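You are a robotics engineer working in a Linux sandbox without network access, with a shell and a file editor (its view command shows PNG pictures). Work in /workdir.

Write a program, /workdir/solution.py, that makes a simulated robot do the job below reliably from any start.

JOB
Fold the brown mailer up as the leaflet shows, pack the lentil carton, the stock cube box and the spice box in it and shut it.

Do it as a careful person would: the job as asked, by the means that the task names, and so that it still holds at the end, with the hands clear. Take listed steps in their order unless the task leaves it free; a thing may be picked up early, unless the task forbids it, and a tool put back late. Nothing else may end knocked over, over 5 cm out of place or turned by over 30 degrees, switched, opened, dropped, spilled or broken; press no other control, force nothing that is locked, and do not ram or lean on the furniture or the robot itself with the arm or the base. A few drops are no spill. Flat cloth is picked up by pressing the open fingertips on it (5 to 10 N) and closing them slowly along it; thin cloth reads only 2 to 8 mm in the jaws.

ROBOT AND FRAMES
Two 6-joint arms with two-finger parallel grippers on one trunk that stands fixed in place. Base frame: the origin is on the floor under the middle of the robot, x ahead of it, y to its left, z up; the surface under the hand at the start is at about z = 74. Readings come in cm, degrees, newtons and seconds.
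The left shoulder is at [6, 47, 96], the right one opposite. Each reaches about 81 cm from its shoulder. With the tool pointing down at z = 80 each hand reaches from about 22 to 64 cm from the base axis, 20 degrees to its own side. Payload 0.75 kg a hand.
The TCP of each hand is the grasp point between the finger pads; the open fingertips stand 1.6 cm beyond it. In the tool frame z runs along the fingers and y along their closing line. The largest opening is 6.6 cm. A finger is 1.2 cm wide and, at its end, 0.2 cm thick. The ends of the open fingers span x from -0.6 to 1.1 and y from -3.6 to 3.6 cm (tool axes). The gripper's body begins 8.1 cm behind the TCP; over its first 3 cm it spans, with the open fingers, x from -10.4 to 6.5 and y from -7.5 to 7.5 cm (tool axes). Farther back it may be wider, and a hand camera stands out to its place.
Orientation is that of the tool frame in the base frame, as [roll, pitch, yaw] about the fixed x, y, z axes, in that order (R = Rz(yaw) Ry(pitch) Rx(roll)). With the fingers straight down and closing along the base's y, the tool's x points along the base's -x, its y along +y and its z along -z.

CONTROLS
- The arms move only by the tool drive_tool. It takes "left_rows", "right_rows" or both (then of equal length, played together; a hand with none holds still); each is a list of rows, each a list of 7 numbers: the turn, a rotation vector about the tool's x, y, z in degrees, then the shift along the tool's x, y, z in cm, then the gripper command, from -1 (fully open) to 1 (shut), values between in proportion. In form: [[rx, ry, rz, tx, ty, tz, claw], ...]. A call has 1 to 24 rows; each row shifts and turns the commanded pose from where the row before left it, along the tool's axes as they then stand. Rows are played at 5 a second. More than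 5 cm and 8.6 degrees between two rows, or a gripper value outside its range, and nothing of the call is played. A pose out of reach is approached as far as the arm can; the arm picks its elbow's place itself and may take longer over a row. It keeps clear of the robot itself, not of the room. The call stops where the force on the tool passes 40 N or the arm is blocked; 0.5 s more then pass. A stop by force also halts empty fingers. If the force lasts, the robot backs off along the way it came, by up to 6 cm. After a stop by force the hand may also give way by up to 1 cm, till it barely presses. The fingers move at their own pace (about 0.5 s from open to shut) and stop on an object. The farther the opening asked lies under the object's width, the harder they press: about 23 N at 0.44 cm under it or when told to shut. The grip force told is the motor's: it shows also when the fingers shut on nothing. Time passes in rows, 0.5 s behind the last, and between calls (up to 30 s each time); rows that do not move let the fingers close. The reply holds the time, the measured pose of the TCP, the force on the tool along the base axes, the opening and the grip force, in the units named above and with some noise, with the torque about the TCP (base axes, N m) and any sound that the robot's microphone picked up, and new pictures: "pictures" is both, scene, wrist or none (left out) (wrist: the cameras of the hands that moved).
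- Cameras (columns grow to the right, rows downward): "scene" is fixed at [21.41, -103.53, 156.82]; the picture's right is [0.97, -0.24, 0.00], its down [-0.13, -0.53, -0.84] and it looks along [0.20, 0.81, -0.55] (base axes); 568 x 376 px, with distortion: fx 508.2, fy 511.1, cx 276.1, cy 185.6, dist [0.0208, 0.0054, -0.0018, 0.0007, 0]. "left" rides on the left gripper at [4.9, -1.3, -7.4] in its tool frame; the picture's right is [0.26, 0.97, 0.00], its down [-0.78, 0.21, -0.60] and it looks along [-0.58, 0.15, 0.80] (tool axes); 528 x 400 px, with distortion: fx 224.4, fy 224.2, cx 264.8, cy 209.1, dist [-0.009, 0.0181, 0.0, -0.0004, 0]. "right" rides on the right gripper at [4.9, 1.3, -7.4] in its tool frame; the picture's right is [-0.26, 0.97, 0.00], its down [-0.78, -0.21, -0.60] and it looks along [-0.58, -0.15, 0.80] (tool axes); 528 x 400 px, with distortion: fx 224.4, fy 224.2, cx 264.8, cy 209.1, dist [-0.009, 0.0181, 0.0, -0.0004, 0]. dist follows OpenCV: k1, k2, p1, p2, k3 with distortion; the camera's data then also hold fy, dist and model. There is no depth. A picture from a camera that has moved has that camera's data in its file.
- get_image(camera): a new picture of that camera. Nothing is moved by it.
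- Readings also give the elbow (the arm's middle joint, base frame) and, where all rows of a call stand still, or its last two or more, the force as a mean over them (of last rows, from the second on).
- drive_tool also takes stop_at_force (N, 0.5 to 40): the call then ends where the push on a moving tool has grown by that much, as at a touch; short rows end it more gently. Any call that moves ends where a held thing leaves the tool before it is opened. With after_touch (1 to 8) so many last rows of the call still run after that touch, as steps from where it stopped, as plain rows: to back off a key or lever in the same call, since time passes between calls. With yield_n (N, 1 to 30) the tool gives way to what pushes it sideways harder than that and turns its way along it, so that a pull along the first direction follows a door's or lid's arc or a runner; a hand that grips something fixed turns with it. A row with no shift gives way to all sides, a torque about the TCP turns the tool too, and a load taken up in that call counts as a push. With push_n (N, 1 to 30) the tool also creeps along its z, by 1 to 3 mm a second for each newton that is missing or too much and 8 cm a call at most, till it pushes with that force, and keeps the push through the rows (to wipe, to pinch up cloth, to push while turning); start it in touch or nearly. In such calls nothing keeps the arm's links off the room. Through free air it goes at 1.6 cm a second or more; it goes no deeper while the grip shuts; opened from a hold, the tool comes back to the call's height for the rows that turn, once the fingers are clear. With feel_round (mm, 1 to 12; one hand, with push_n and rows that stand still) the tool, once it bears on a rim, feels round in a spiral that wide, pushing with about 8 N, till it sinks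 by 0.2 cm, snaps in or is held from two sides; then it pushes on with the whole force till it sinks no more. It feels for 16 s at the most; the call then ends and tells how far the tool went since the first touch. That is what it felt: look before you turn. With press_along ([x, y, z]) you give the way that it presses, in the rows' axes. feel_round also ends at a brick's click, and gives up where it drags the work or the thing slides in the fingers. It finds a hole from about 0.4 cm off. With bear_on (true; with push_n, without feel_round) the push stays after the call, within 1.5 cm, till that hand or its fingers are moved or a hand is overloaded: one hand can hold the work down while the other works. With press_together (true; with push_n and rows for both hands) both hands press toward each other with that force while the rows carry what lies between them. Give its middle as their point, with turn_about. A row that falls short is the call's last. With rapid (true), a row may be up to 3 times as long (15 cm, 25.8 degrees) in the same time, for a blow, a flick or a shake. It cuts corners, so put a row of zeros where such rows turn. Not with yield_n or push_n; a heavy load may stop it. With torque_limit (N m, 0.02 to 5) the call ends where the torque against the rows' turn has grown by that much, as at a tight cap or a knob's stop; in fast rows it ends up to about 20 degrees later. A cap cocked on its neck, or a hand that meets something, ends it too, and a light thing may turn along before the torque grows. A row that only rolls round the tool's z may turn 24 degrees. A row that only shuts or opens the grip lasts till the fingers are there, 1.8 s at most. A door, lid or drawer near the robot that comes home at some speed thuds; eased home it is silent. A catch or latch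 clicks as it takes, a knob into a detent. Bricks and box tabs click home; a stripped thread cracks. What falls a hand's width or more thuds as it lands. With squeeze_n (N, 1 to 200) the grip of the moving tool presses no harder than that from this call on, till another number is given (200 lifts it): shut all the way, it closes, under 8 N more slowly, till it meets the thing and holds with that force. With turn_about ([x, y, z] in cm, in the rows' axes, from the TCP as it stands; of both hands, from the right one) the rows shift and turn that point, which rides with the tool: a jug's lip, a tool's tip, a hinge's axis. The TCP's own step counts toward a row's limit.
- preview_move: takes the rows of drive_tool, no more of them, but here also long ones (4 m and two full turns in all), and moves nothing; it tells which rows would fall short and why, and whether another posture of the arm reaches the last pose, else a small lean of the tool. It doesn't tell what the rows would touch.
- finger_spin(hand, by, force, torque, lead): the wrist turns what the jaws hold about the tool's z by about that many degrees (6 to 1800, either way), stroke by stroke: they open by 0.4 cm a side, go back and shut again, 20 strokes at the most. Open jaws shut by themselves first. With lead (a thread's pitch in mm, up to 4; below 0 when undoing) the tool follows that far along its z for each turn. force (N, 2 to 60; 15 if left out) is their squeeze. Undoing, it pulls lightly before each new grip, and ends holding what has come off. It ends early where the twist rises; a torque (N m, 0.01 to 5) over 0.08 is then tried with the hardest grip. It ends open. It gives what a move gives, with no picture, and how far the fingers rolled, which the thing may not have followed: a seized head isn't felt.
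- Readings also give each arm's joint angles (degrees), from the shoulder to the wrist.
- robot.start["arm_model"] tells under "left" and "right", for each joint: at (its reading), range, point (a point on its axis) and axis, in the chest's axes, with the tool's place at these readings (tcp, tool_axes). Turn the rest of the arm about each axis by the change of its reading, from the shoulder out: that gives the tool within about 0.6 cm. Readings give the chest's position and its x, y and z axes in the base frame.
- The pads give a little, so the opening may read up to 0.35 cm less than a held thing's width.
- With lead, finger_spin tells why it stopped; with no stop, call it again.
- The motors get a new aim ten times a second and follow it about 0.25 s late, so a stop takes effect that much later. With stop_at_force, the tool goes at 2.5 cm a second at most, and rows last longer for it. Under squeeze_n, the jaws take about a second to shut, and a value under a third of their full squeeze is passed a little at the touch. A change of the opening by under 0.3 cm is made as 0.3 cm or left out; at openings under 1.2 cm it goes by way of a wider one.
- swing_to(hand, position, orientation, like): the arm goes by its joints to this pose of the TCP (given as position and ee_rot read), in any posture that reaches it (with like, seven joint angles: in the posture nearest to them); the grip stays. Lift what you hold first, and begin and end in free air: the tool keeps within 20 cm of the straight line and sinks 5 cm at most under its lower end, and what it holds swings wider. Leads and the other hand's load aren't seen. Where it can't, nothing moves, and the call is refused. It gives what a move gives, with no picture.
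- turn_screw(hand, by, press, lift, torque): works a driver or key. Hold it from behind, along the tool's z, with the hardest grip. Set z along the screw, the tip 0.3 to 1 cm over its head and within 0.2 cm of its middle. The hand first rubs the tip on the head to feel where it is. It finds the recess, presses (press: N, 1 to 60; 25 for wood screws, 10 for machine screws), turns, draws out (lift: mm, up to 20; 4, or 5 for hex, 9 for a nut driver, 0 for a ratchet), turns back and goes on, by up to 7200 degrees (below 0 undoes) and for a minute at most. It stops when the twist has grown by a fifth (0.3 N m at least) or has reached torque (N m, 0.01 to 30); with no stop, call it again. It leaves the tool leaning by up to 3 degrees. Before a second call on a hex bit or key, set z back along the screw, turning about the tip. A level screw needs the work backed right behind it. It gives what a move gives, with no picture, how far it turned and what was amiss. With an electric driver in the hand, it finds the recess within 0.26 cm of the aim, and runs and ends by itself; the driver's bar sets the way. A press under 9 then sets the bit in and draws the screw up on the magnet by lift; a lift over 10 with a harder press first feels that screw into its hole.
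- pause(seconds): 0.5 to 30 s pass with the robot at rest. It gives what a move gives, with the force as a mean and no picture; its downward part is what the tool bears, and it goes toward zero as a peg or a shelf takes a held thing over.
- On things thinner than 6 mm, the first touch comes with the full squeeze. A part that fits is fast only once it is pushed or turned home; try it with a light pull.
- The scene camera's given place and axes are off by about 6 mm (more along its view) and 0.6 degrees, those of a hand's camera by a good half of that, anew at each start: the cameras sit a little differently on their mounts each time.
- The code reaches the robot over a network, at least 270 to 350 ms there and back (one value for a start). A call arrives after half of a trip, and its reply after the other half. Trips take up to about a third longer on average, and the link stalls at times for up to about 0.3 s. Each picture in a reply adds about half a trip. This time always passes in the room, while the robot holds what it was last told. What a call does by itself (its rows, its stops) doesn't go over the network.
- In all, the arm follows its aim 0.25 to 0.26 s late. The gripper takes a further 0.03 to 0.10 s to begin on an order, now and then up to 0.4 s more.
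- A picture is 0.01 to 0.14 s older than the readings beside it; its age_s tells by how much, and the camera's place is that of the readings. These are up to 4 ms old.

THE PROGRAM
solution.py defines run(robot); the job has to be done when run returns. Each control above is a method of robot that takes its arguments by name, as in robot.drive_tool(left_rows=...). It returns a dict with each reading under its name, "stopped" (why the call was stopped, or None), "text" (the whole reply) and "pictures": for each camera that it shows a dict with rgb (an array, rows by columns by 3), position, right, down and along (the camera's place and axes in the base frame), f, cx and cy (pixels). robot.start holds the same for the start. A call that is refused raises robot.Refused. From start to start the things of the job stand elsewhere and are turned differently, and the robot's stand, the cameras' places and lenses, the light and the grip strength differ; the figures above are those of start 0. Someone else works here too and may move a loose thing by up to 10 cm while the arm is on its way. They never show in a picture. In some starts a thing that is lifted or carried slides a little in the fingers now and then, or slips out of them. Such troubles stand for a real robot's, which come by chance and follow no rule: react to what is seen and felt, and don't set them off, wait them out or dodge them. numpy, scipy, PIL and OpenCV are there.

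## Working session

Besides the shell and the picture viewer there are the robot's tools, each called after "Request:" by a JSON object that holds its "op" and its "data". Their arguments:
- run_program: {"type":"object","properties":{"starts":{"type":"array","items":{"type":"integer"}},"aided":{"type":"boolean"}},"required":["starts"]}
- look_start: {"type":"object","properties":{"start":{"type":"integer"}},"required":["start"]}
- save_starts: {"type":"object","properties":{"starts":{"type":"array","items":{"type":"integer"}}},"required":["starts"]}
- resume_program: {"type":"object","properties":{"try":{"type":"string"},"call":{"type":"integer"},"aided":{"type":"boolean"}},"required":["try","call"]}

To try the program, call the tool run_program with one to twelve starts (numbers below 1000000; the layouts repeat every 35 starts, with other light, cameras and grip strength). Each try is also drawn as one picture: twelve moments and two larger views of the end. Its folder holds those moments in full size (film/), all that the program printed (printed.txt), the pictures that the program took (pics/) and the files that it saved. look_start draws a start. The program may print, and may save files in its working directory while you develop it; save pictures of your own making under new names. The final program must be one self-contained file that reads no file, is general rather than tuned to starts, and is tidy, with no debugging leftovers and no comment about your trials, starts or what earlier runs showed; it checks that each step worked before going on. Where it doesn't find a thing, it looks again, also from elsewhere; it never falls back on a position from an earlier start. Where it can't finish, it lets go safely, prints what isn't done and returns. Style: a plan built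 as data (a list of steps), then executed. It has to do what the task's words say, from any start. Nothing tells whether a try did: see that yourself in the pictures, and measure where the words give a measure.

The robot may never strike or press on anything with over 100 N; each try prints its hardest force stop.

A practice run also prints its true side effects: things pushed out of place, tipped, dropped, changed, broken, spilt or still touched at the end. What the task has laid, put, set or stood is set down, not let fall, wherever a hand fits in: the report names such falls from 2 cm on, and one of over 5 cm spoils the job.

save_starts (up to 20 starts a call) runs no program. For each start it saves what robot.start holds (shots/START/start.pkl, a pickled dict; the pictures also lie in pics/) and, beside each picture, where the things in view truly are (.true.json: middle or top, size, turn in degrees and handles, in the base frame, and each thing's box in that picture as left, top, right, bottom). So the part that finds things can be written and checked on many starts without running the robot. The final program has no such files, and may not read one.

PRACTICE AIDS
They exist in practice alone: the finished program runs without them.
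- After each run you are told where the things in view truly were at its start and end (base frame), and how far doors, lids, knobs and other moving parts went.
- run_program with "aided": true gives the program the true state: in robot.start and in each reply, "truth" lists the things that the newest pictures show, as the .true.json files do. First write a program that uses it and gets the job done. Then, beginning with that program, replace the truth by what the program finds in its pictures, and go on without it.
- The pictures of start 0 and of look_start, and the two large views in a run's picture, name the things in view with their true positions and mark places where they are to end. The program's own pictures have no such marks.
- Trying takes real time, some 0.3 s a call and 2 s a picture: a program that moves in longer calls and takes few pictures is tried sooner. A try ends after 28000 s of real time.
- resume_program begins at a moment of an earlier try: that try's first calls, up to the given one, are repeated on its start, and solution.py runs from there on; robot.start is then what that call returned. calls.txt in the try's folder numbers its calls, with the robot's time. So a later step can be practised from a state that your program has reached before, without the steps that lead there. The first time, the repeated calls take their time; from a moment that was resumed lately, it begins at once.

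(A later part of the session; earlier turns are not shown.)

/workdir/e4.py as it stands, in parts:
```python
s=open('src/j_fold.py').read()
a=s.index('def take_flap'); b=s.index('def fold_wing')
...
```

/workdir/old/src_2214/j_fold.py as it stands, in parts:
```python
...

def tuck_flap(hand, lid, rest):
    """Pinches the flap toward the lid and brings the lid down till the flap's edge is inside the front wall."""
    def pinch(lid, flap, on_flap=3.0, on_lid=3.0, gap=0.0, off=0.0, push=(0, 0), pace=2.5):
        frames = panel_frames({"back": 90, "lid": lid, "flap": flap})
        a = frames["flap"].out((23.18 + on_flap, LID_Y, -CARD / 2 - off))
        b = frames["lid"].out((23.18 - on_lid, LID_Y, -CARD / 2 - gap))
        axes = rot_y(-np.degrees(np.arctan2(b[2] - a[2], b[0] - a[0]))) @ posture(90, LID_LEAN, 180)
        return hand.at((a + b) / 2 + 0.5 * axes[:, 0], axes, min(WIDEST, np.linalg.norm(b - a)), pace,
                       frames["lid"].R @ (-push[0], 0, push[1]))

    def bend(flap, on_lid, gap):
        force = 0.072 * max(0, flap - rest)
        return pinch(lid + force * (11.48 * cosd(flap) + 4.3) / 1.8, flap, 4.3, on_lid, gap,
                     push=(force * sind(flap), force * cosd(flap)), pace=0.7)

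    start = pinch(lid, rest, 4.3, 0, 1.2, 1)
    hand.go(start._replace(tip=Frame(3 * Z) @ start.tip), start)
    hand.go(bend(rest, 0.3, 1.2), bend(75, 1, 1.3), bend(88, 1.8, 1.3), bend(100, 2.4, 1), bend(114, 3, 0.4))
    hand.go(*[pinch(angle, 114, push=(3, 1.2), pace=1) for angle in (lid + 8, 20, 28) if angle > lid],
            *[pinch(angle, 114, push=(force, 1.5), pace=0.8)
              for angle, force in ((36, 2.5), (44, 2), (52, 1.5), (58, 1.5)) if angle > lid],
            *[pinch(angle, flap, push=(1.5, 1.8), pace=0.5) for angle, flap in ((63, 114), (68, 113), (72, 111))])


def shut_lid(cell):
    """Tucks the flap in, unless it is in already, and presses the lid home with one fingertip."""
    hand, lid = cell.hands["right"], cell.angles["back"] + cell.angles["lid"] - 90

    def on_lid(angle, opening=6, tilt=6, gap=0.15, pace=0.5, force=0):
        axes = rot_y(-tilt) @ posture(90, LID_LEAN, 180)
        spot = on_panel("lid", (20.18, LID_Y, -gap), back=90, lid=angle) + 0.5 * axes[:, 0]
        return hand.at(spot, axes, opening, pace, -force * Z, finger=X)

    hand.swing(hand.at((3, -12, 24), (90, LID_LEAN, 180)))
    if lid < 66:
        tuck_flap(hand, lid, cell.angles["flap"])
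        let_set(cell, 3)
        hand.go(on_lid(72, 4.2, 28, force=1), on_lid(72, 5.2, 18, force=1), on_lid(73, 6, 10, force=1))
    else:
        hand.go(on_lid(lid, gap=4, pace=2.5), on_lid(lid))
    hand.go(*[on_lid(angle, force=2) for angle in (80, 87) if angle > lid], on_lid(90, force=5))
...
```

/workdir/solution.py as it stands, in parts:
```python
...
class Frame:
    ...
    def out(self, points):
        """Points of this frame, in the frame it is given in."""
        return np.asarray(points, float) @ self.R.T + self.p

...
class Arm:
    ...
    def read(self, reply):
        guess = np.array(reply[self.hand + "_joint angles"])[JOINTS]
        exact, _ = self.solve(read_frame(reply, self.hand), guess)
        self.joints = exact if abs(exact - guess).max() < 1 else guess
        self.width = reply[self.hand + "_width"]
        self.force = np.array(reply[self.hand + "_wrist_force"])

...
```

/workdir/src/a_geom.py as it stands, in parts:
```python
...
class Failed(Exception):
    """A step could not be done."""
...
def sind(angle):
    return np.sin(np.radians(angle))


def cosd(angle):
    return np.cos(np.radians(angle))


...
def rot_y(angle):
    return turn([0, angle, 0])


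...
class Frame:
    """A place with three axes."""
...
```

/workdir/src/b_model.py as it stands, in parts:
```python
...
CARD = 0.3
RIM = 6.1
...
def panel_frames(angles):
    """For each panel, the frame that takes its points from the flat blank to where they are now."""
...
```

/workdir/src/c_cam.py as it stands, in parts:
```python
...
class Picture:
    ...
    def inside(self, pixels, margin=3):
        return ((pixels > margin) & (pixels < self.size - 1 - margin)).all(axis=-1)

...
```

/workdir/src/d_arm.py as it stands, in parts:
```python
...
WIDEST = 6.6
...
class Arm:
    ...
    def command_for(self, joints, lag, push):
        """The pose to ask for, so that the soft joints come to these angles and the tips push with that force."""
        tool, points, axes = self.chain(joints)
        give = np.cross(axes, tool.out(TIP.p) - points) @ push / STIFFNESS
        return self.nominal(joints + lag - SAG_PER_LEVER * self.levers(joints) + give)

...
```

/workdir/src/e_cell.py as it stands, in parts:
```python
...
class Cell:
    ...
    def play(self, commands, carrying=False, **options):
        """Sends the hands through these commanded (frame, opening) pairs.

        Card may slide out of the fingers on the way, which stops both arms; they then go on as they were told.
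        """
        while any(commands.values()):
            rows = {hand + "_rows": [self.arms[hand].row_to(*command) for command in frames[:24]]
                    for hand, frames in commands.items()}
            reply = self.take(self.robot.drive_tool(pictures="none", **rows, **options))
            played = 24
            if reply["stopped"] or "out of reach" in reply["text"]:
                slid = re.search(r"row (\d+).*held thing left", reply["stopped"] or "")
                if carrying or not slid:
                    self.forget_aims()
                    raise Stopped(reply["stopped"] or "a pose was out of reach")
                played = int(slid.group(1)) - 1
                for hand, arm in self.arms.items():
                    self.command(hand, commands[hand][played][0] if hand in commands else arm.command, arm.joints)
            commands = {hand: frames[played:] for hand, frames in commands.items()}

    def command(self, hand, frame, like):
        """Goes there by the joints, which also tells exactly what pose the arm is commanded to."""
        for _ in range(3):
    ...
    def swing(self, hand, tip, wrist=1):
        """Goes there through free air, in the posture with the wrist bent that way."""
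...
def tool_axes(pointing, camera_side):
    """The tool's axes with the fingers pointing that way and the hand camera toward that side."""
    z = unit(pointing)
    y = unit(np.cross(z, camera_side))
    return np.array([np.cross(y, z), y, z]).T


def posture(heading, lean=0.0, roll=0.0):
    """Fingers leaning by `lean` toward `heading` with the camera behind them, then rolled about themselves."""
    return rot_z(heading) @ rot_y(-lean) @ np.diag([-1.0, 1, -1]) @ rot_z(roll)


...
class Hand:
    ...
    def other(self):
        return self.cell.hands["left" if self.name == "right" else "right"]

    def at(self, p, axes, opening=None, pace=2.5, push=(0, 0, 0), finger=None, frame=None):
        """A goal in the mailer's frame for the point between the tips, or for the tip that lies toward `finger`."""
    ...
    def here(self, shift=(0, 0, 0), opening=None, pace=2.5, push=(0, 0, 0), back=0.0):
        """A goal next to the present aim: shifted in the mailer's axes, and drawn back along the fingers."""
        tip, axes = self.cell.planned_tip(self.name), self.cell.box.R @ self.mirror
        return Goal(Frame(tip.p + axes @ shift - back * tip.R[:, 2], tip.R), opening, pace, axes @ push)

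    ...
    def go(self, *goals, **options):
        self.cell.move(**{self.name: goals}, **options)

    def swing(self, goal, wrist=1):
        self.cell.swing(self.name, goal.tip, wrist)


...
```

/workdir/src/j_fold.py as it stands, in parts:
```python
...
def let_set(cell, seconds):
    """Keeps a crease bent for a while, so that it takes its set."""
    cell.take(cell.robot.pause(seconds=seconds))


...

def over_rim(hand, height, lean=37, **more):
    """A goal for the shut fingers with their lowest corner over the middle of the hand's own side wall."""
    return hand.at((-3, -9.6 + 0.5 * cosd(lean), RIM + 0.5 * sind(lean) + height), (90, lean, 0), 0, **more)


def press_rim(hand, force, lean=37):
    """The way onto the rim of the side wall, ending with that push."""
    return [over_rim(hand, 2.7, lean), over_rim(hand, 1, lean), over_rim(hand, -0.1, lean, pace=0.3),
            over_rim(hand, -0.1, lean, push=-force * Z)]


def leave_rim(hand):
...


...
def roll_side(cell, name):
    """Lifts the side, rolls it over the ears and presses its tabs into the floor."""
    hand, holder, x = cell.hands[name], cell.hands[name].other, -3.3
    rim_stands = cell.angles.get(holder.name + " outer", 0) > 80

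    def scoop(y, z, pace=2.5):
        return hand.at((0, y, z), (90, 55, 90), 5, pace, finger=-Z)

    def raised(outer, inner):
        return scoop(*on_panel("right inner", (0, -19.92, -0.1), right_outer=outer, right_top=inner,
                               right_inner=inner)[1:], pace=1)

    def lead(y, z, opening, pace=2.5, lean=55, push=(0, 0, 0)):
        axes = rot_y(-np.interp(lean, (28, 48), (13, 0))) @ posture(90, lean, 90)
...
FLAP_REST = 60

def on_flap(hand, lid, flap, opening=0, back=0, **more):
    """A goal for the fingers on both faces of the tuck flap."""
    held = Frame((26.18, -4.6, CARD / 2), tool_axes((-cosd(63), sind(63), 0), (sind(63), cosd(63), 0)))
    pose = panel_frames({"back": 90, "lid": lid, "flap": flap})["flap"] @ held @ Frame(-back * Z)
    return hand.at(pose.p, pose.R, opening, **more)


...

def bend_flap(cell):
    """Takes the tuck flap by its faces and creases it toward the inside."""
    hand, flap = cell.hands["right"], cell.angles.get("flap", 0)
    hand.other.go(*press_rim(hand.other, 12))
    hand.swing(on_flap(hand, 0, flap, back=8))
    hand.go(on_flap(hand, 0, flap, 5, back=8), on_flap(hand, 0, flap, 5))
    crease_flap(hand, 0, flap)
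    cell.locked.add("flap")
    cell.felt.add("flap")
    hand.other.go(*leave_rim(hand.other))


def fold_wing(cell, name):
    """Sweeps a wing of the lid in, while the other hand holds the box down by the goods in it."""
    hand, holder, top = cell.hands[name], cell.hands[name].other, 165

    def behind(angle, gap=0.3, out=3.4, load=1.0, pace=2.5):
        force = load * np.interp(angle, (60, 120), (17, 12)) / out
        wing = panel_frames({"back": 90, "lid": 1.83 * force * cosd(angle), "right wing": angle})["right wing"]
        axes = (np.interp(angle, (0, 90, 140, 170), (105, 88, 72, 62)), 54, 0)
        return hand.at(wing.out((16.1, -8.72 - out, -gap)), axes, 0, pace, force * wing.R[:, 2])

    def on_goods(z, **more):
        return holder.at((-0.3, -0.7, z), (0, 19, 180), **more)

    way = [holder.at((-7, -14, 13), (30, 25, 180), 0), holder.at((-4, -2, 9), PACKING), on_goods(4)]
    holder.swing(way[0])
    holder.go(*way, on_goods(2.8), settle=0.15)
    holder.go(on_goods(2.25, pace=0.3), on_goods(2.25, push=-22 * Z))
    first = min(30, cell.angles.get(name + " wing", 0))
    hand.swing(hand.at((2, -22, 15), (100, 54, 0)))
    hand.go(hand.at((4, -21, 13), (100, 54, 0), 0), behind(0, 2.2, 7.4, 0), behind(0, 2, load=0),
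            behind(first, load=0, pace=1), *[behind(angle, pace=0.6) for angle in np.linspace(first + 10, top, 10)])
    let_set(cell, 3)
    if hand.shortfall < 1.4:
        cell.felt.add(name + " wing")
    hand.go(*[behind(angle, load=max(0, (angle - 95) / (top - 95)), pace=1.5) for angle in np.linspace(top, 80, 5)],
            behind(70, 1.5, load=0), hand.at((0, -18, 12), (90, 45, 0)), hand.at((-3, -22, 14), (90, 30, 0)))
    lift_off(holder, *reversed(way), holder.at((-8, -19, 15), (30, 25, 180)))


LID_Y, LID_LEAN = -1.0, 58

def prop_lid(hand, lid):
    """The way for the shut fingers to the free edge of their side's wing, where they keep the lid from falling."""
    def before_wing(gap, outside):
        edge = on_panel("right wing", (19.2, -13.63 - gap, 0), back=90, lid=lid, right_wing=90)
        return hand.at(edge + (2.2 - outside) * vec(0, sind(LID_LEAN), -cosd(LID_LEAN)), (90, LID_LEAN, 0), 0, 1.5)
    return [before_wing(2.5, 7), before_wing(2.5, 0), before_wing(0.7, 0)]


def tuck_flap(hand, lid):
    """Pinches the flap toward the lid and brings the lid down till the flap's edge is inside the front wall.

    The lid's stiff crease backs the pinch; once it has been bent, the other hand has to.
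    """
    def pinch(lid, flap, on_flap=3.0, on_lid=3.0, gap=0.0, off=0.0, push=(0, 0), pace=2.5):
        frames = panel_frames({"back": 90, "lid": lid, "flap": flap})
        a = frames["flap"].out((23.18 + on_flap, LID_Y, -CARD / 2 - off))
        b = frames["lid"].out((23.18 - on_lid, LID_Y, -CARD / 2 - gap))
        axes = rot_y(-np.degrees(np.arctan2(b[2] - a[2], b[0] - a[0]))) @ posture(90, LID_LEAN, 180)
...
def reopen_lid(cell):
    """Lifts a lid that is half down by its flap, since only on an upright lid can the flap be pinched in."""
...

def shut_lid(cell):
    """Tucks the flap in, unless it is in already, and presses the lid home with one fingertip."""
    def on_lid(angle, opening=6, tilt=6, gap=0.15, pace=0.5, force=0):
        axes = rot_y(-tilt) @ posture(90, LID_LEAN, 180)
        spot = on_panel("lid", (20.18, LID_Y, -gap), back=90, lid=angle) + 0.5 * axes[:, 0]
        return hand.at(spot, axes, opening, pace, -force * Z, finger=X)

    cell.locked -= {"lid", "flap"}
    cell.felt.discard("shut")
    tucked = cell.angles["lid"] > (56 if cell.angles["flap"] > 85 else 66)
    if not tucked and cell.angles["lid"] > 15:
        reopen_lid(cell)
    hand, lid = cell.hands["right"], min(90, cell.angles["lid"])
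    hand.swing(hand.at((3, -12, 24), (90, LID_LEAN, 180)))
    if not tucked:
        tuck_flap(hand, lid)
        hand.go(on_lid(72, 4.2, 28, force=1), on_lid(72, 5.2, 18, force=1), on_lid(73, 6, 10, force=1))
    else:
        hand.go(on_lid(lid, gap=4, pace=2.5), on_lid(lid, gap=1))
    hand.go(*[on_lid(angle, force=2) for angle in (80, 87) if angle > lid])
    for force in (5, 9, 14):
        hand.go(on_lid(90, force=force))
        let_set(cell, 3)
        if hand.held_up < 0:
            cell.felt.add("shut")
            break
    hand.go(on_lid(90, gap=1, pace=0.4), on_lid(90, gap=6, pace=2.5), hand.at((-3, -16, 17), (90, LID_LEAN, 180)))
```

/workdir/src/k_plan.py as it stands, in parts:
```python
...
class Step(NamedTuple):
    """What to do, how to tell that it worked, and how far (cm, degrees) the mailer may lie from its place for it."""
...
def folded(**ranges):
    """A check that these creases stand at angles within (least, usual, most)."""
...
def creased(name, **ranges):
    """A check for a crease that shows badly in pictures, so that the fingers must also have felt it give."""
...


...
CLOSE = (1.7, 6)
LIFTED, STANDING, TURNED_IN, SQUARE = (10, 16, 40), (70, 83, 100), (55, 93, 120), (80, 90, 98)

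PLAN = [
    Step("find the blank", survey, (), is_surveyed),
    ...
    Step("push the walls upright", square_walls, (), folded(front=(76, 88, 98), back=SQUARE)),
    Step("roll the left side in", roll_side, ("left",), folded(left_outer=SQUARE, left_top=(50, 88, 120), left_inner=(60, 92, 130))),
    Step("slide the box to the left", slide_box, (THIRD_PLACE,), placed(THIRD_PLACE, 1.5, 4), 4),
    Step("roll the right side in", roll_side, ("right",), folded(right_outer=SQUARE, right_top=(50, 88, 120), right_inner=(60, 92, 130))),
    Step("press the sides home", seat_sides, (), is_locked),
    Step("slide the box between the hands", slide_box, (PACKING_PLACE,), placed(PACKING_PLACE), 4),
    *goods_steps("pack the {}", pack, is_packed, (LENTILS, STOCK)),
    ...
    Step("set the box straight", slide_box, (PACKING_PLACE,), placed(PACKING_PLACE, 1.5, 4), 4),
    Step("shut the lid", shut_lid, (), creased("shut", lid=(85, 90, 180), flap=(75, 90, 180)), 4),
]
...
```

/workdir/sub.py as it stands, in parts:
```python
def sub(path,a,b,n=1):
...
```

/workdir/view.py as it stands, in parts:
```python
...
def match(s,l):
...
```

```bash
cd /workdir && cat > clicks.py <<'EOF'
import glob,re,sys
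for d in sorted(glob.glob('runs/0[67]*_start*'))[-60:]:
    try: L=open(d+'/dev.txt').read().split('\n')
    except: continue
    step=None; out={}
    for l in L:
        m=re.match(r'(\d+) \w',l)
        if m: step=int(m[1])
        if step in (15,16,17,18,19) or 'click' in l:
            if l.strip()=='try' and step in(15,17,18): out[step]=out.get(step,'')+'T'
            if 'heard' in l: out[step]=out.get(step,'')+'c'*l.count('click')
            if 'STOP' in l: out[step]=out.get(step,'')+('!' if 'held' in l else 'F')
            if 'FAILED' in l: out[step]=out.get(step,'')+'X'
    if out: print(d[5:],out,L[-2][:40])
EOF
python3 clicks.py; sed -n 1575,1583p solution.py; grep -n "^#33[2-9] " runs/075_start106/moves.txt
```

```text
066_start9 {15: 'Tcc', 17: 'TTXTXX'} FAILED at 17 roll the right side in: the
068_start0 {15: 'Tcc', 17: 'Tcc', 18: 'T'} done
068_start3 {15: 'Tcc', 17: 'Tcc', 18: 'T'} done
068_start4 {15: 'Tcc', 17: 'Tcc', 18: 'T'} done
068_start8 {15: 'Tcc', 17: 'T!!cc', 18: 'T'} done
068_start9 {15: 'Tcc', 17: 'Tcc', 18: 'T'} FAILED at 29 shut the lid: it does not l
070_start10 {15: 'T!cc', 17: 'Tcc', 18: 'T'} done
070_start11 {15: 'Tcc', 17: 'TT!cc', 18: 'T'} FAILED at 29 shut the lid: it does not l
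070_start15 {15: 'T!!cc', 17: 'TFXXTXXTXXX'} FAILED at 17 roll the right side in: the
070_start16 {15: 'Tcc', 17: 'Tcc', 18: 'T'} done
070_start17 {15: 'Tcc', 17: 'Tcc', 18: 'T'} FAILED at 29 shut the lid: it does not l
070_start18 {15: 'Tcc', 17: 'Tcc', 18: 'T'} FAILED at 29 shut the lid: it does not l
070_start19 {15: 'Tcc', 17: 'TT!cc', 18: 'T'} FAILED at 29 shut the lid: it does not l
070_start20 {15: 'Tcc', 17: 'Tcc', 18: 'T'} FAILED at 29 shut the lid: it does not l
070_start34 {15: 'Tcc', 17: 'T', 18: 'Tcc'} done
070_start6 {15: 'T!!cc', 17: 'Tcc', 18: 'T'} FAILED at 27 fold the right wing in: it 
070_start9 {15: 'Tcc', 17: 'Tcc', 18: 'T'} FAILED at 29 shut the lid: it does not l
071_start11 {15: 'Tcc', 17: 'Tcc', 18: 'T'} done
071_start13 {15: 'Tcc', 17: 'Tcc', 18: 'T'} FAILED at 29 shut the lid: it does not l
071_start15 {15: 'T!cc', 17: 'Tcc', 18: 'T'} done
071_start19 {15: 'Tcc', 17: 'TFXXXTXXXXXTXX'} FAILED at 17 roll the right side in: the
071_start22 {15: 'Tcc', 17: 'TFXXXXXTXXXXXTXX'} FAILED at 17 roll the right side in: the
071_start23 {15: 'Tcc', 17: 'Tcc', 18: 'T'} FAILED at 23 pack the spice box: the rig
071_start24 {15: 'Tcc', 17: 'Tcc', 18: 'T'} done
071_start25 {15: 'T!cc', 17: 'Tcc', 18: 'T'} done
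071_start6 {15: 'T!!cc', 17: 'Tcc', 18: 'T'} done
071_start9 {15: 'Tcc', 17: 'Tcc', 18: 'T'} done
073_start13 {15: 'Tcc', 17: 'Tcc', 18: 'T'} done
073_start19 {15: 'Tcc', 17: 'Tcc', 18: 'T'} FAILED at 29 shut the lid: it does not l
073_start21 {15: 'Tcc', 17: 'Tcc', 18: 'T'} done
073_start22 {15: 'Tcc', 17: 'Tcc', 18: 'T'} done
073_start23 {15: 'Tcc', 17: 'Tcc', 18: 'T'} done
073_start26 {15: 'Tcc', 17: 'Tcc', 18: 'T'} done
073_start27 {15: 'Tcc', 17: 'Tcc', 18: 'T'} done
073_start28 {15: 'Tcc', 17: 'Tcc', 18: 'T'} FAILED at 26 fold the left wing in: it d
073_start29 {15: 'Tcc', 17: 'Tcc', 18: 'T'} done
073_start30 {15: 'Tcc', 17: 'Tcc', 18: 'T'} done
073_start32 {15: 'Tcc', 17: 'T!cc', 18: 'T'} done
073_start33 {15: 'Tcc', 17: 'Tcc', 18: 'T'} done
075_start100 {15: 'T!!cc', 17: 'Tcc', 18: 'T'} FAILED at 29 shut the lid: a pose was ou
075_start101 {15: 'T!cc', 17: 'T!cc', 18: 'T'} FAILED at 29 shut the lid: the right han
075_start102 {15: 'Tcc', 17: 'Tcc', 18: 'T'} FAILED at 29 shut the lid: the right han
075_start103 {15: 'Tcc', 17: 'Tcc', 18: 'T'} FAILED at 29 shut the lid: a pose was ou
075_start104 {15: 'Tcc', 17: 'Tcc', 18: 'T'} done
075_start105 {15: 'T!cc', 17: 'T!cc', 18: 'T'} done
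075_start106 {15: 'T!X', 17: 'Tcc', 18: 'TTTX'} FAILED at 18 press the sides home: it do
075_start107 {15: 'T!!cc', 17: 'Tcc', 18: 'T'} FAILED at 29 shut the lid: it does not l
075_start108 {15: 'Tcc', 17: 'T!cc', 18: 'T'} done
075_start109 {15: 'T!!cc', 17: 'Tcc', 18: 'T'} done
075_start110 {15: 'T!cc', 17: 'Tcc!', 18: 'T'} done
075_start111 {15: 'T!cc', 17: 'Tcc', 18: 'T'} done
    let_set(cell, 3)
    clicks = cell.clicks
    hand.go(*[astride(*spot) for spot in ((-5.8, 2.1), (-6.1, 1.5), (-6.5, 1.1), (-6.9, 1), (-7.3, 1), (-7.7, 1.2),
                                          (-8.1, 1.4), (-8.5, 1.7))])
    for _ in range(6):
        with suppress(Stopped):
            holder.go(holder.here(push=(-8 if rim_stands else -16) * Z))
            press_home()
        if cell.clicks >= clicks + 2:
165:#333 roll_side:1573 l [-3.2  7.7  2.8] e[ 0.1 -0.1  0.1] r0 w4.24 F[-4.  6.  4.] r [-1.6 -4.3  0.5] e[0.2 0.2 0. ] r1 w0.0 F[ 1.  0. 14.]
166:#335 roll_side:1577 l [-3.1  9.   1.6] e[ 0.2 -0.2 -0.1] r1 w1.56 F[  8. -11.  -6.] r [-1.7 -4.3  0.5] e[0.1 0.2 0. ] r0 w0.0 F[-0.  1. 14.]
167:#337 roll_side:1581 r [-1.6 -4.4  0.5] e[0.2 0.1 0. ] r1 w0.0 F[1. 1. 4.]
```

```bash
cd /workdir && cp -r src old/src_075 && cat sub.py t31.py && cat dry.py | head -70
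```

```text
def sub(path,a,b,n=1):
    path=path if '/' in path else __import__('glob').glob(f'/workdir/src/{path}_*.py')[0]
    s=open(path).read(); assert s.count(a)>=1,(path,a); open(path,'w').write(s.replace(a,b) if n==0 else s.replace(a,b,n))
import dry,numpy as np,sys
G=dry.G
G['Hand'].held_up=property(lambda s:-0.3)
def again(cell,a):
    cell.angles['lid']=a; cell.angles['flap']=55; G['shut_lid'](cell)
P=G['PLAN'][-1]
for a in (54,64,30): G['PLAN'].append(P._replace(action=again,arguments=(a,)))
dry.dry(14,False,range(1,99))
"""kinematic dry run of the whole plan: python3 dry.py layout [v]"""
import glob,pickle,sys,traceback,numpy as np,lib0
G={'__name__':'sol'}; exec(''.join(open(f).read() for f in sorted(glob.glob('src/[a-z]_*.py'))),G); globals().update({k:v for k,v in G.items() if not k.startswith('__')})
from scipy.spatial import cKDTree
np.set_printoptions(linewidth=200,suppress=True,precision=1)
def boxpts(x,y,z,d=0.8):
    g=np.stack(np.meshgrid(*[np.linspace(a,b,int(abs(b-a)/d)+2) for a,b in (x,y,z)],indexing='ij'),-1)
    m=np.ones(g.shape[:3],bool); m[1:-1,1:-1,1:-1]=False; return g[m]
BODY={h:dict(rail=boxpts((-3.2,3.2),(-7.5,7.5),(-8.1,-12.5),1.3),cam=boxpts((3.2,6.5),(-SIDE[h]*1.3-2.3,-SIDE[h]*1.3+2.3),(-7,-11),1.3),stalk=boxpts((-10.4,-3),(-1.2,1.2),(-8.1,-11),1.3),wrist=boxpts((-3.2,3.2),(-3.2,3.2),(-12.5,-24),2)) for h in HANDS}
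def gripper(hand,w):
    sh=[(x,f*(w/2+y),1.68-d) for f in (-1,1) for d in np.arange(0,8.1,1) for x in (-0.1-0.34*d,0.9+0.21*d) for y in (0.09*d,0.42*d)]
    return dict(finger=np.array(sh),**BODY[hand])
_g=np.stack(np.meshgrid(np.arange(-12,29,0.6),np.arange(-22.4,22.5,0.6)),-1).reshape(-1,2)
PP={n:np.c_[_g[in_panel(n,_g)],np.full(in_panel(n,_g).sum(),0.15)] for n in PANELS}
def card(box,angles): fr=panel_frames(angles); return box.out(np.concatenate([fr[n].out(PP[n]) for n in PANELS]))
def cyl(p,x,y,r,h): return np.hypot(np.maximum(np.hypot(p[:,0]-x,p[:,1]-y)-r,0),np.maximum(p[:,2]-TABLE-h,0)).min()
def good_gap(p,good,place):
    q=abs(place.into(p)-(0,0,0.9))-(good.length/2,good.width/2,0.9); return np.linalg.norm(np.maximum(q,0),axis=1).min()
def fresh(i=14):
    st=pickle.load(open(f'shots/{i}/start.pkl','rb'))
    class R: start=st; Refused=KeyError
    c=Cell(R); T=lib0.truth(i); m=T['brown mailer']; c.box=on_table(m['centre'][0]+0.8,m['centre'][1],m['yaw']+90)
    c.goods={g:on_table(T[g.name]['centre'][0]+0.8,T[g.name]['centre'][1],T[g.name]['yaw']+90) for g in GOODS}
    return c
LOW=[]
def dry(i,verbose=False,steps=range(1,99),limit=1.5):
    cell=fresh(i); worst={}; ctx={}
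    def keep(k,d,lim=limit):
        if d<worst.get(k,(lim,))[0]: worst[k]=(d,[f.lineno for f in traceback.extract_stack() if f.filename=='<string>' and f.name not in('go','move','play','both','swing','lift_off')][-1:])
    def test(h,j,w,swing=False):
        a=cell.arms[h]; tool=a.nominal(j); m=np.minimum(j-a.limits[:,0],a.limits[:,1]-j); keep(f'{h[0]}.j{m.argmin()+1}',m.min(),5)
        if not swing: keep(f'{h[0]}.sing',abs(j[4]),8)
        o=cell.arms['left' if h=='right' else 'right']; op=o.nominal(o.joints).out(np.concatenate(list(gripper(o.hand,o.opening).values()))); P=gripper(h,w)
        if np.linalg.norm(o.nominal(o.joints).p-tool.p)<30: keep('hands',cKDTree(op).query(tool.out(np.concatenate(list(P.values()))))[0].min(),2.5)
        for k,p in P.items():
            p=tool.out(p); n=f'{h[0]}.{k}'+('~' if swing else '')
            if k!='finger' or swing: keep(n+'-table',p[:,2].min()-TABLE,1); keep(n+'-card',ctx['tree'].query(p)[0].min(),limit if swing else 0.8)
            if ctx.get('n',0) in range(4,19): LOW.append(p[p[:,2]<TABLE+5])
            keep(n+'-platform',np.maximum(p[:,0]-17.5,p[:,2]-85).min(),1); keep(n+'-marble',min(cyl(p,40.8,-37,8,3),cyl(p,40.8,-37,3.5,9))); keep(n+'-hub',cyl(p,26.8,-36,5,6)); keep(n+'-cover',cyl(p,35.8,57,10,11))
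            for g,pl in cell.goods.items():
                if g not in ctx['args'] or k!='finger': keep(n+'-'+g.name[:5],good_gap(p,g,pl),limit if k!='finger' else 0.6)
    def play(commands,**o):
        for h,fr in commands.items():
            a=cell.arms[h]
            for j,(_,w) in list(zip(ctx[h],fr))[::2]+[(a.aim,fr[-1])]: a.joints=j; a.opening=w; test(h,j,w)
            a.width=a.opening if a.opening>0 else next((g.width for g in ctx['args'] if g in GOODS),6.0)
            if verbose: print('   ',h[0],len(fr),a.aim.round().astype(int),cell.box.into(a.tip.p))
    for h,a in cell.arms.items():
        def cf(j,lag,push,h=h,a=a): ctx.setdefault(h,[]).append(j); return a.nominal(j)
        a.command_for=cf
    move=cell.move
    def mv(**k): ctx['left']=[];ctx['right']=[]; move(**k)
    def swing_to(hand,like,**k):
        a=cell.arms[hand]; j0,j1=a.joints,np.delete(like,2)
        for s in np.linspace(0,1,12): test(hand,j0+s*(j1-j0),a.opening,True)
        a.joints=j1
        if verbose: print('    swing',hand[0],j1.round().astype(int))
        return dict(stopped=None,text='')
    cell.robot.swing_to=swing_to; cell.play=play; cell.move=mv; cell.settle=lambda *a:None; cell.picture=lambda *a:None
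    def look(cell,expected=None,extra=()):
        cell.angles.update(expected or {}); ctx['tree']=cKDTree(card(cell.box,cell.angles))
        for h in cell.hands.values(): make_ready(h)
    G['let_set']=lambda *a:None; G['rough_fit']=lambda p,b,*a:(b,); G['fine_fit']=lambda p,b,*a:(b,0,1); G['look']=look; G['find_good']=lambda c,g:c.goods[g]; G['fit_good']=lambda c,p,g,guess:(c.goods[g],1)
    ctx['args']=(); look(cell); worst.clear()
    for n,step in enumerate(PLAN):
        if n not in steps: continue
        ctx['n']=n; ctx['args']=step.arguments; before=cell.box
        try: step.action(cell,*step.arguments); ok=step.check(cell)
        except Failed as e: ok=f'FAILED {e} {[f.lineno for f in traceback.extract_tb(sys.exc_info()[2])][1:3]}'
        if step.action in (drag_blank,slide_box):
```

```bash
cd /workdir && cat > ed1.py <<'EOF'
from sub import sub
import re
sub('e','''                for hand, arm in self.arms.items():
                    self.command(hand, commands[hand][played][0] if hand in commands else arm.command, arm.joints)
''','''                for hand, arm in self.arms.items():
                    try:
                        self.command(hand, commands[hand][played][0] if hand in commands else arm.command, arm.joints)
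                    except self.robot.Refused:
                        arm.command = arm.command_for(arm.joints, 0, np.zeros(3))
''')
s=open('src/j_fold.py').read()
a=s.index('def on_flap(hand'); b=s.index('def fold_wing(')
s=s[:a]+'''def bend_flap(cell):
    """Takes the tuck flap by its faces and creases it toward the inside."""
    hand, first, top = cell.hands["right"], cell.angles.get("flap", 0), 116
    held = Frame((26.18, -4.6, CARD / 2), tool_axes((-cosd(63), sind(63), 0), (sind(63), cosd(63), 0)))

    def on_flap(lid, flap, opening=0, back=0, **more):
        pose = panel_frames({"back": 90, "lid": lid, "flap": flap})["flap"] @ held @ Frame(-back * Z)
        return hand.at(pose.p, pose.R, opening, **more)

    hand.other.go(*press_rim(hand.other, 12))
    hand.swing(on_flap(0, first, back=8))
    hand.go(on_flap(0, first, 5, back=8), on_flap(0, first, 5))
    hand.go(on_flap(0, first))
    if hand.arm.width < 0.08:
        raise Failed("the flap is not between the fingers")
    hand.go(*[on_flap(min(angle / 3, 3), angle, pace=1.5, push=1.2 * X) for angle in np.linspace(first, top, 9)[1:]])
    let_set(cell, 2)
    if hand.arm.width < 0.08:
        raise Failed("the flap has slid out of the fingers")
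    cell.locked.add("flap")
    cell.felt.add("flap")
    hand.go(*[on_flap(2, angle, pace=1.5) for angle in np.linspace(top, 62, 5)[1:]])
    hand.go(on_flap(2, 62, 3))
    hand.go(on_flap(2, 62, 3, back=6), hand.here((-3, -8, 0), back=6))
    hand.other.go(*leave_rim(hand.other))


'''+s[b:]
a=s.index('def prop_lid('); b=s.index('def shut_lid(')
s=s[:a]+'''def tuck_flap(hand, lid, rest):
    """Pinches the flap toward the lid and brings the lid down till the flap's edge is inside the front wall.

    The stiff crease of an upright lid backs the pinch.  A lid that has been down before is limp and would only fall,
    so its flap is pushed in low down, before the front wall, and drawn up over the rim from there.
    """
    def pinch(lid, flap, on_flap=3.0, on_lid=3.0, gap=0.0, off=0.0, push=(0, 0), pace=2.5):
        frames = panel_frames({"back": 90, "lid": lid, "flap": flap})
        a = frames["flap"].out((23.18 + on_flap, LID_Y, -CARD / 2 - off))
        b = frames["lid"].out((23.18 - on_lid, LID_Y, -CARD / 2 - gap))
        axes = rot_y(-np.degrees(np.arctan2(b[2] - a[2], b[0] - a[0]))) @ posture(90, LID_LEAN, 180)
        return hand.at((a + b) / 2 + 0.5 * axes[:, 0], axes, min(WIDEST, np.linalg.norm(b - a)), pace,
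                       frames["lid"].R @ (-push[0], 0, push[1]))

    def bend(flap, on_lid, gap):
        force = 0.072 * max(0, flap - FLAP_REST)
        return pinch(lid - 3 + force * (11.48 * cosd(flap) + 4.3) / 1.8, flap, 4.3, on_lid, gap,
                     push=(force * sind(flap), force * cosd(flap)), pace=0.7)

    def approach(start):
        hand.go(start._replace(tip=Frame(3 * Z) @ start.tip), start)

    holder, tight = hand.other, 128
    holder.go(*press_rim(holder, 18, LID_LEAN, spread=5))
    if "lid" in hand.cell.felt:
        approach(pinch(lid, rest, 3.3, 2, 1.2, 1))
        hand.go(*[pinch(angle, rest, 3.3, 2, pace=0.9) for angle in (*np.arange(lid, 66, 9), 71)])
        hand.go(*[pinch(angle, flap, 3.3, gap=0.3, push=(min(3.5, 0.09 * (flap - rest)), 0), pace=0.5)
                  for angle, flap in ((72, 70), (71, 80), (68, 90), (63, 99), (57, 110), (51, 120), (48, tight))])
    else:
        approach(pinch(lid - 3, FLAP_REST, 4.3, 0, 1.2, 1))
        hand.go(bend(FLAP_REST, 0.3, 1.2), bend(75, 1, 1.3), bend(88, 1.8, 1.3), bend(100, 2.4, 1), bend(114, 3, 0.4))
        hand.cell.felt.add("lid")
        hand.go(*[pinch(angle, np.interp(angle, (5, 25), (116, tight)), push=(3.5, 1.35), pace=0.9)
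                  for angle in (*np.arange(lid + 5, 48, 9), 52)])
    for flap in (tight, tight + 8, tight + 16):
        hand.go(*[pinch(angle, flap, push=(push, 1.8), pace=0.5)
                  for angle, push in ((54, 3.5), (58, 3.5), (63, 3), (68, 2), (72, 1.5))])
        if hand.held_up < 0.7:
            holder.go(*leave_rim(holder))
            return
        hand.go(pinch(52, flap, push=(3.5, 1.8), pace=0.5))
    raise Failed("the flap's edge does not go inside the front wall")


'''+s[b:]
open('src/j_fold.py','w').write(s)
sub('j','''    if not tucked and cell.angles["lid"] > 15:
        reopen_lid(cell)
''','')
sub('j','tuck_flap(hand, lid)\n        hand.go','tuck_flap(hand, lid, np.clip(cell.angles["flap"], 45, 70))\n        hand.go')
sub('j','''def over_rim(hand, height, lean=37, **more):
    """A goal for the shut fingers with their lowest corner over the middle of the hand's own side wall."""
    return hand.at((-3, -9.6 + 0.5 * cosd(lean), RIM + 0.5 * sind(lean) + height), (90, lean, 0), 0, **more)


def press_rim(hand, force, lean=37):
    """The way onto the rim of the side wall, ending with that push."""
    return [over_rim(hand, 2.7, lean), over_rim(hand, 1, lean), over_rim(hand, -0.1, lean, pace=0.3),
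            over_rim(hand, -0.1, lean, push=-force * Z)]
''','''def over_rim(hand, height, lean=37, spread=0, **more):
    """A goal for the fingers with their lowest corners over the middle of the hand's own side wall."""
    spot = (-3 + spread / 5, -9.6 + 0.5 * cosd(lean), RIM + 0.5 * sind(lean) + height)
    return hand.at(spot, (90, lean, 0), spread, **more)


def press_rim(hand, force, **pose):
    """The way onto the rim of the side wall, ending with that push."""
    return [over_rim(hand, 2.7, **pose), over_rim(hand, 1, **pose), over_rim(hand, -0.1, pace=0.3, **pose),
            over_rim(hand, -0.1, push=-force * Z, **pose)]
''')
sub('j','press_rim(holder, 18, LID_LEAN, spread=5)','press_rim(holder, 18, lean=LID_LEAN, spread=5)')
# clicks
sub('j','''    rim_stands = cell.angles.get(holder.name + " outer", 0) > 80
''','''    rim_stands = cell.angles.get(holder.name + " outer", 0) > 80
    all_tabs = 4 if rim_stands else 2
''')
sub('j','''    clicks = cell.clicks
    hand.go(*[astride''','''    hand.go(*[astride''')
sub('j','''        if cell.clicks >= clicks + 2:
            break
    hand.go(hand.here(opening=2.5 if cell.clicks > clicks else WIDEST), squeeze_n=200)
    hand.go(hand.here(7.5 * Z, pace=1.5))
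    hand.go(hand.at((-3.5, -16, 11), (90, 35, 90)), hand.at((-3.5, -18, 13), (90, 35, 0)))
''','''        if cell.clicks >= all_tabs:
            break
    hand.go(hand.here(opening=2.5 if cell.clicks >= all_tabs - 1 else WIDEST), squeeze_n=200)
    hand.go(hand.here(7.5 * Z, pace=1.5))
    hand.go(hand.at((-3.5, -16, 11), (90, 35, 90)), hand.at((-3.5, -18, 13), (90, 35, 0)))
    if cell.clicks < all_tabs:
        hand.go(*press_rim(hand, 15))
        hand.go(*leave_rim(hand))
    if cell.clicks >= all_tabs:
        cell.felt.add(name + " tabs")
''')
sub('k','''    Step("roll the left side in", roll_side, ("left",), folded(left_outer=SQUARE, left_top=(50, 88, 120), left_inner=(60, 92, 130))),
''','''    Step("roll the left side in", roll_side, ("left",),
         creased("left tabs", left_outer=SQUARE, left_top=RIM_TOP, left_inner=RIM_INSIDE), 4),
''')
sub('k','''    Step("roll the right side in", roll_side, ("right",), folded(right_outer=SQUARE, right_top=(50, 88, 120), right_inner=(60, 92, 130))),
''','''    Step("roll the right side in", roll_side, ("right",),
         creased("right tabs", right_outer=SQUARE, right_top=RIM_TOP, right_inner=RIM_INSIDE), 4),
''')
sub('k','''(55, 93, 120), (80, 90, 98)
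''','''(55, 93, 120), (80, 90, 98)
RIM_TOP, RIM_INSIDE = (50, 88, 120), (60, 92, 130)
''')
sub('k','flap=(75, 90, 180)), 4),','flap=(75, 90, 180)), 4, CLOSE),')
EOF
python3 ed1.py && sed -n 70,100p dry.py && python3 t31.py | tail -8
```

```text
        if step.action in (drag_blank,slide_box):
            for s in np.linspace(0,1,6):
                p=card(before.toward(cell.box,s),cell.angles); LOW.append(p[p[:,2]<TABLE+3]); keep('card-marble',cyl(p,40.8,-37,8,3)); keep('card-hub',cyl(p,26.8,-36,5,6))
                for g,pl in cell.goods.items(): keep('card-'+g.name[:5],good_gap(p,g,pl),3)
        if worst or ok is not True and ok is not np.True_ or verbose: print(i,n,step.words[:24],'' if ok is True or ok is np.True_ else ok,' '.join(f'{k}:{d:.1f}{l}' for k,(d,l) in worst.items()))
        worst.clear()
    return cell
if __name__=='__main__': dry(int(sys.argv[1]),len(sys.argv)>2)
14 8 lift the left back ear  l.j2:4.0[1445]
14 9 raise the back wall  l.j6:4.8[1475] l.cam-card:0.1[1484]
14 10 slide the blank outward  l.rail-card:0.1[1413] l.wrist-card:0.1[1413] l.stalk-card:0.1[1415] r.rail-card:0.1[1415] r.stalk-card:0.3[1413] r.wrist-card:0.6[1413]
14 11 raise the front wall  r.cam-card:0.3[1482] r.stalk-card:0.3[1482]
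14 12 fold the right ears in  r.stalk-card:0.5[1502] r.rail-card:0.5[1502]
14 13 fold the left ears in  l.stalk-card:0.3[1502] l.rail-card:0.4[1502]
14 15 roll the left side in False l.rail-lenti:0.7[1564] l.stalk-card:0.3[1578] hands:0.8[1578]
14 17 roll the right side in False r.stalk-card:0.2[1578]Traceback (most recent call last):
  File "/workdir/t31.py", line 8, in <module>
    dry.dry(14,False,range(1,99))
    ~~~~~~~^^^^^^^^^^^^^^^^^^^^^^
  File "/workdir/dry.py", line 68, in dry
    try: step.action(cell,*step.arguments); ok=step.check(cell)
         ~~~~~~~~~~~^^^^^^^^^^^^^^^^^^^^^^
  File "<string>", line 1307, in make_gap
TypeError: press_rim() takes 2 positional arguments but 3 were given
```

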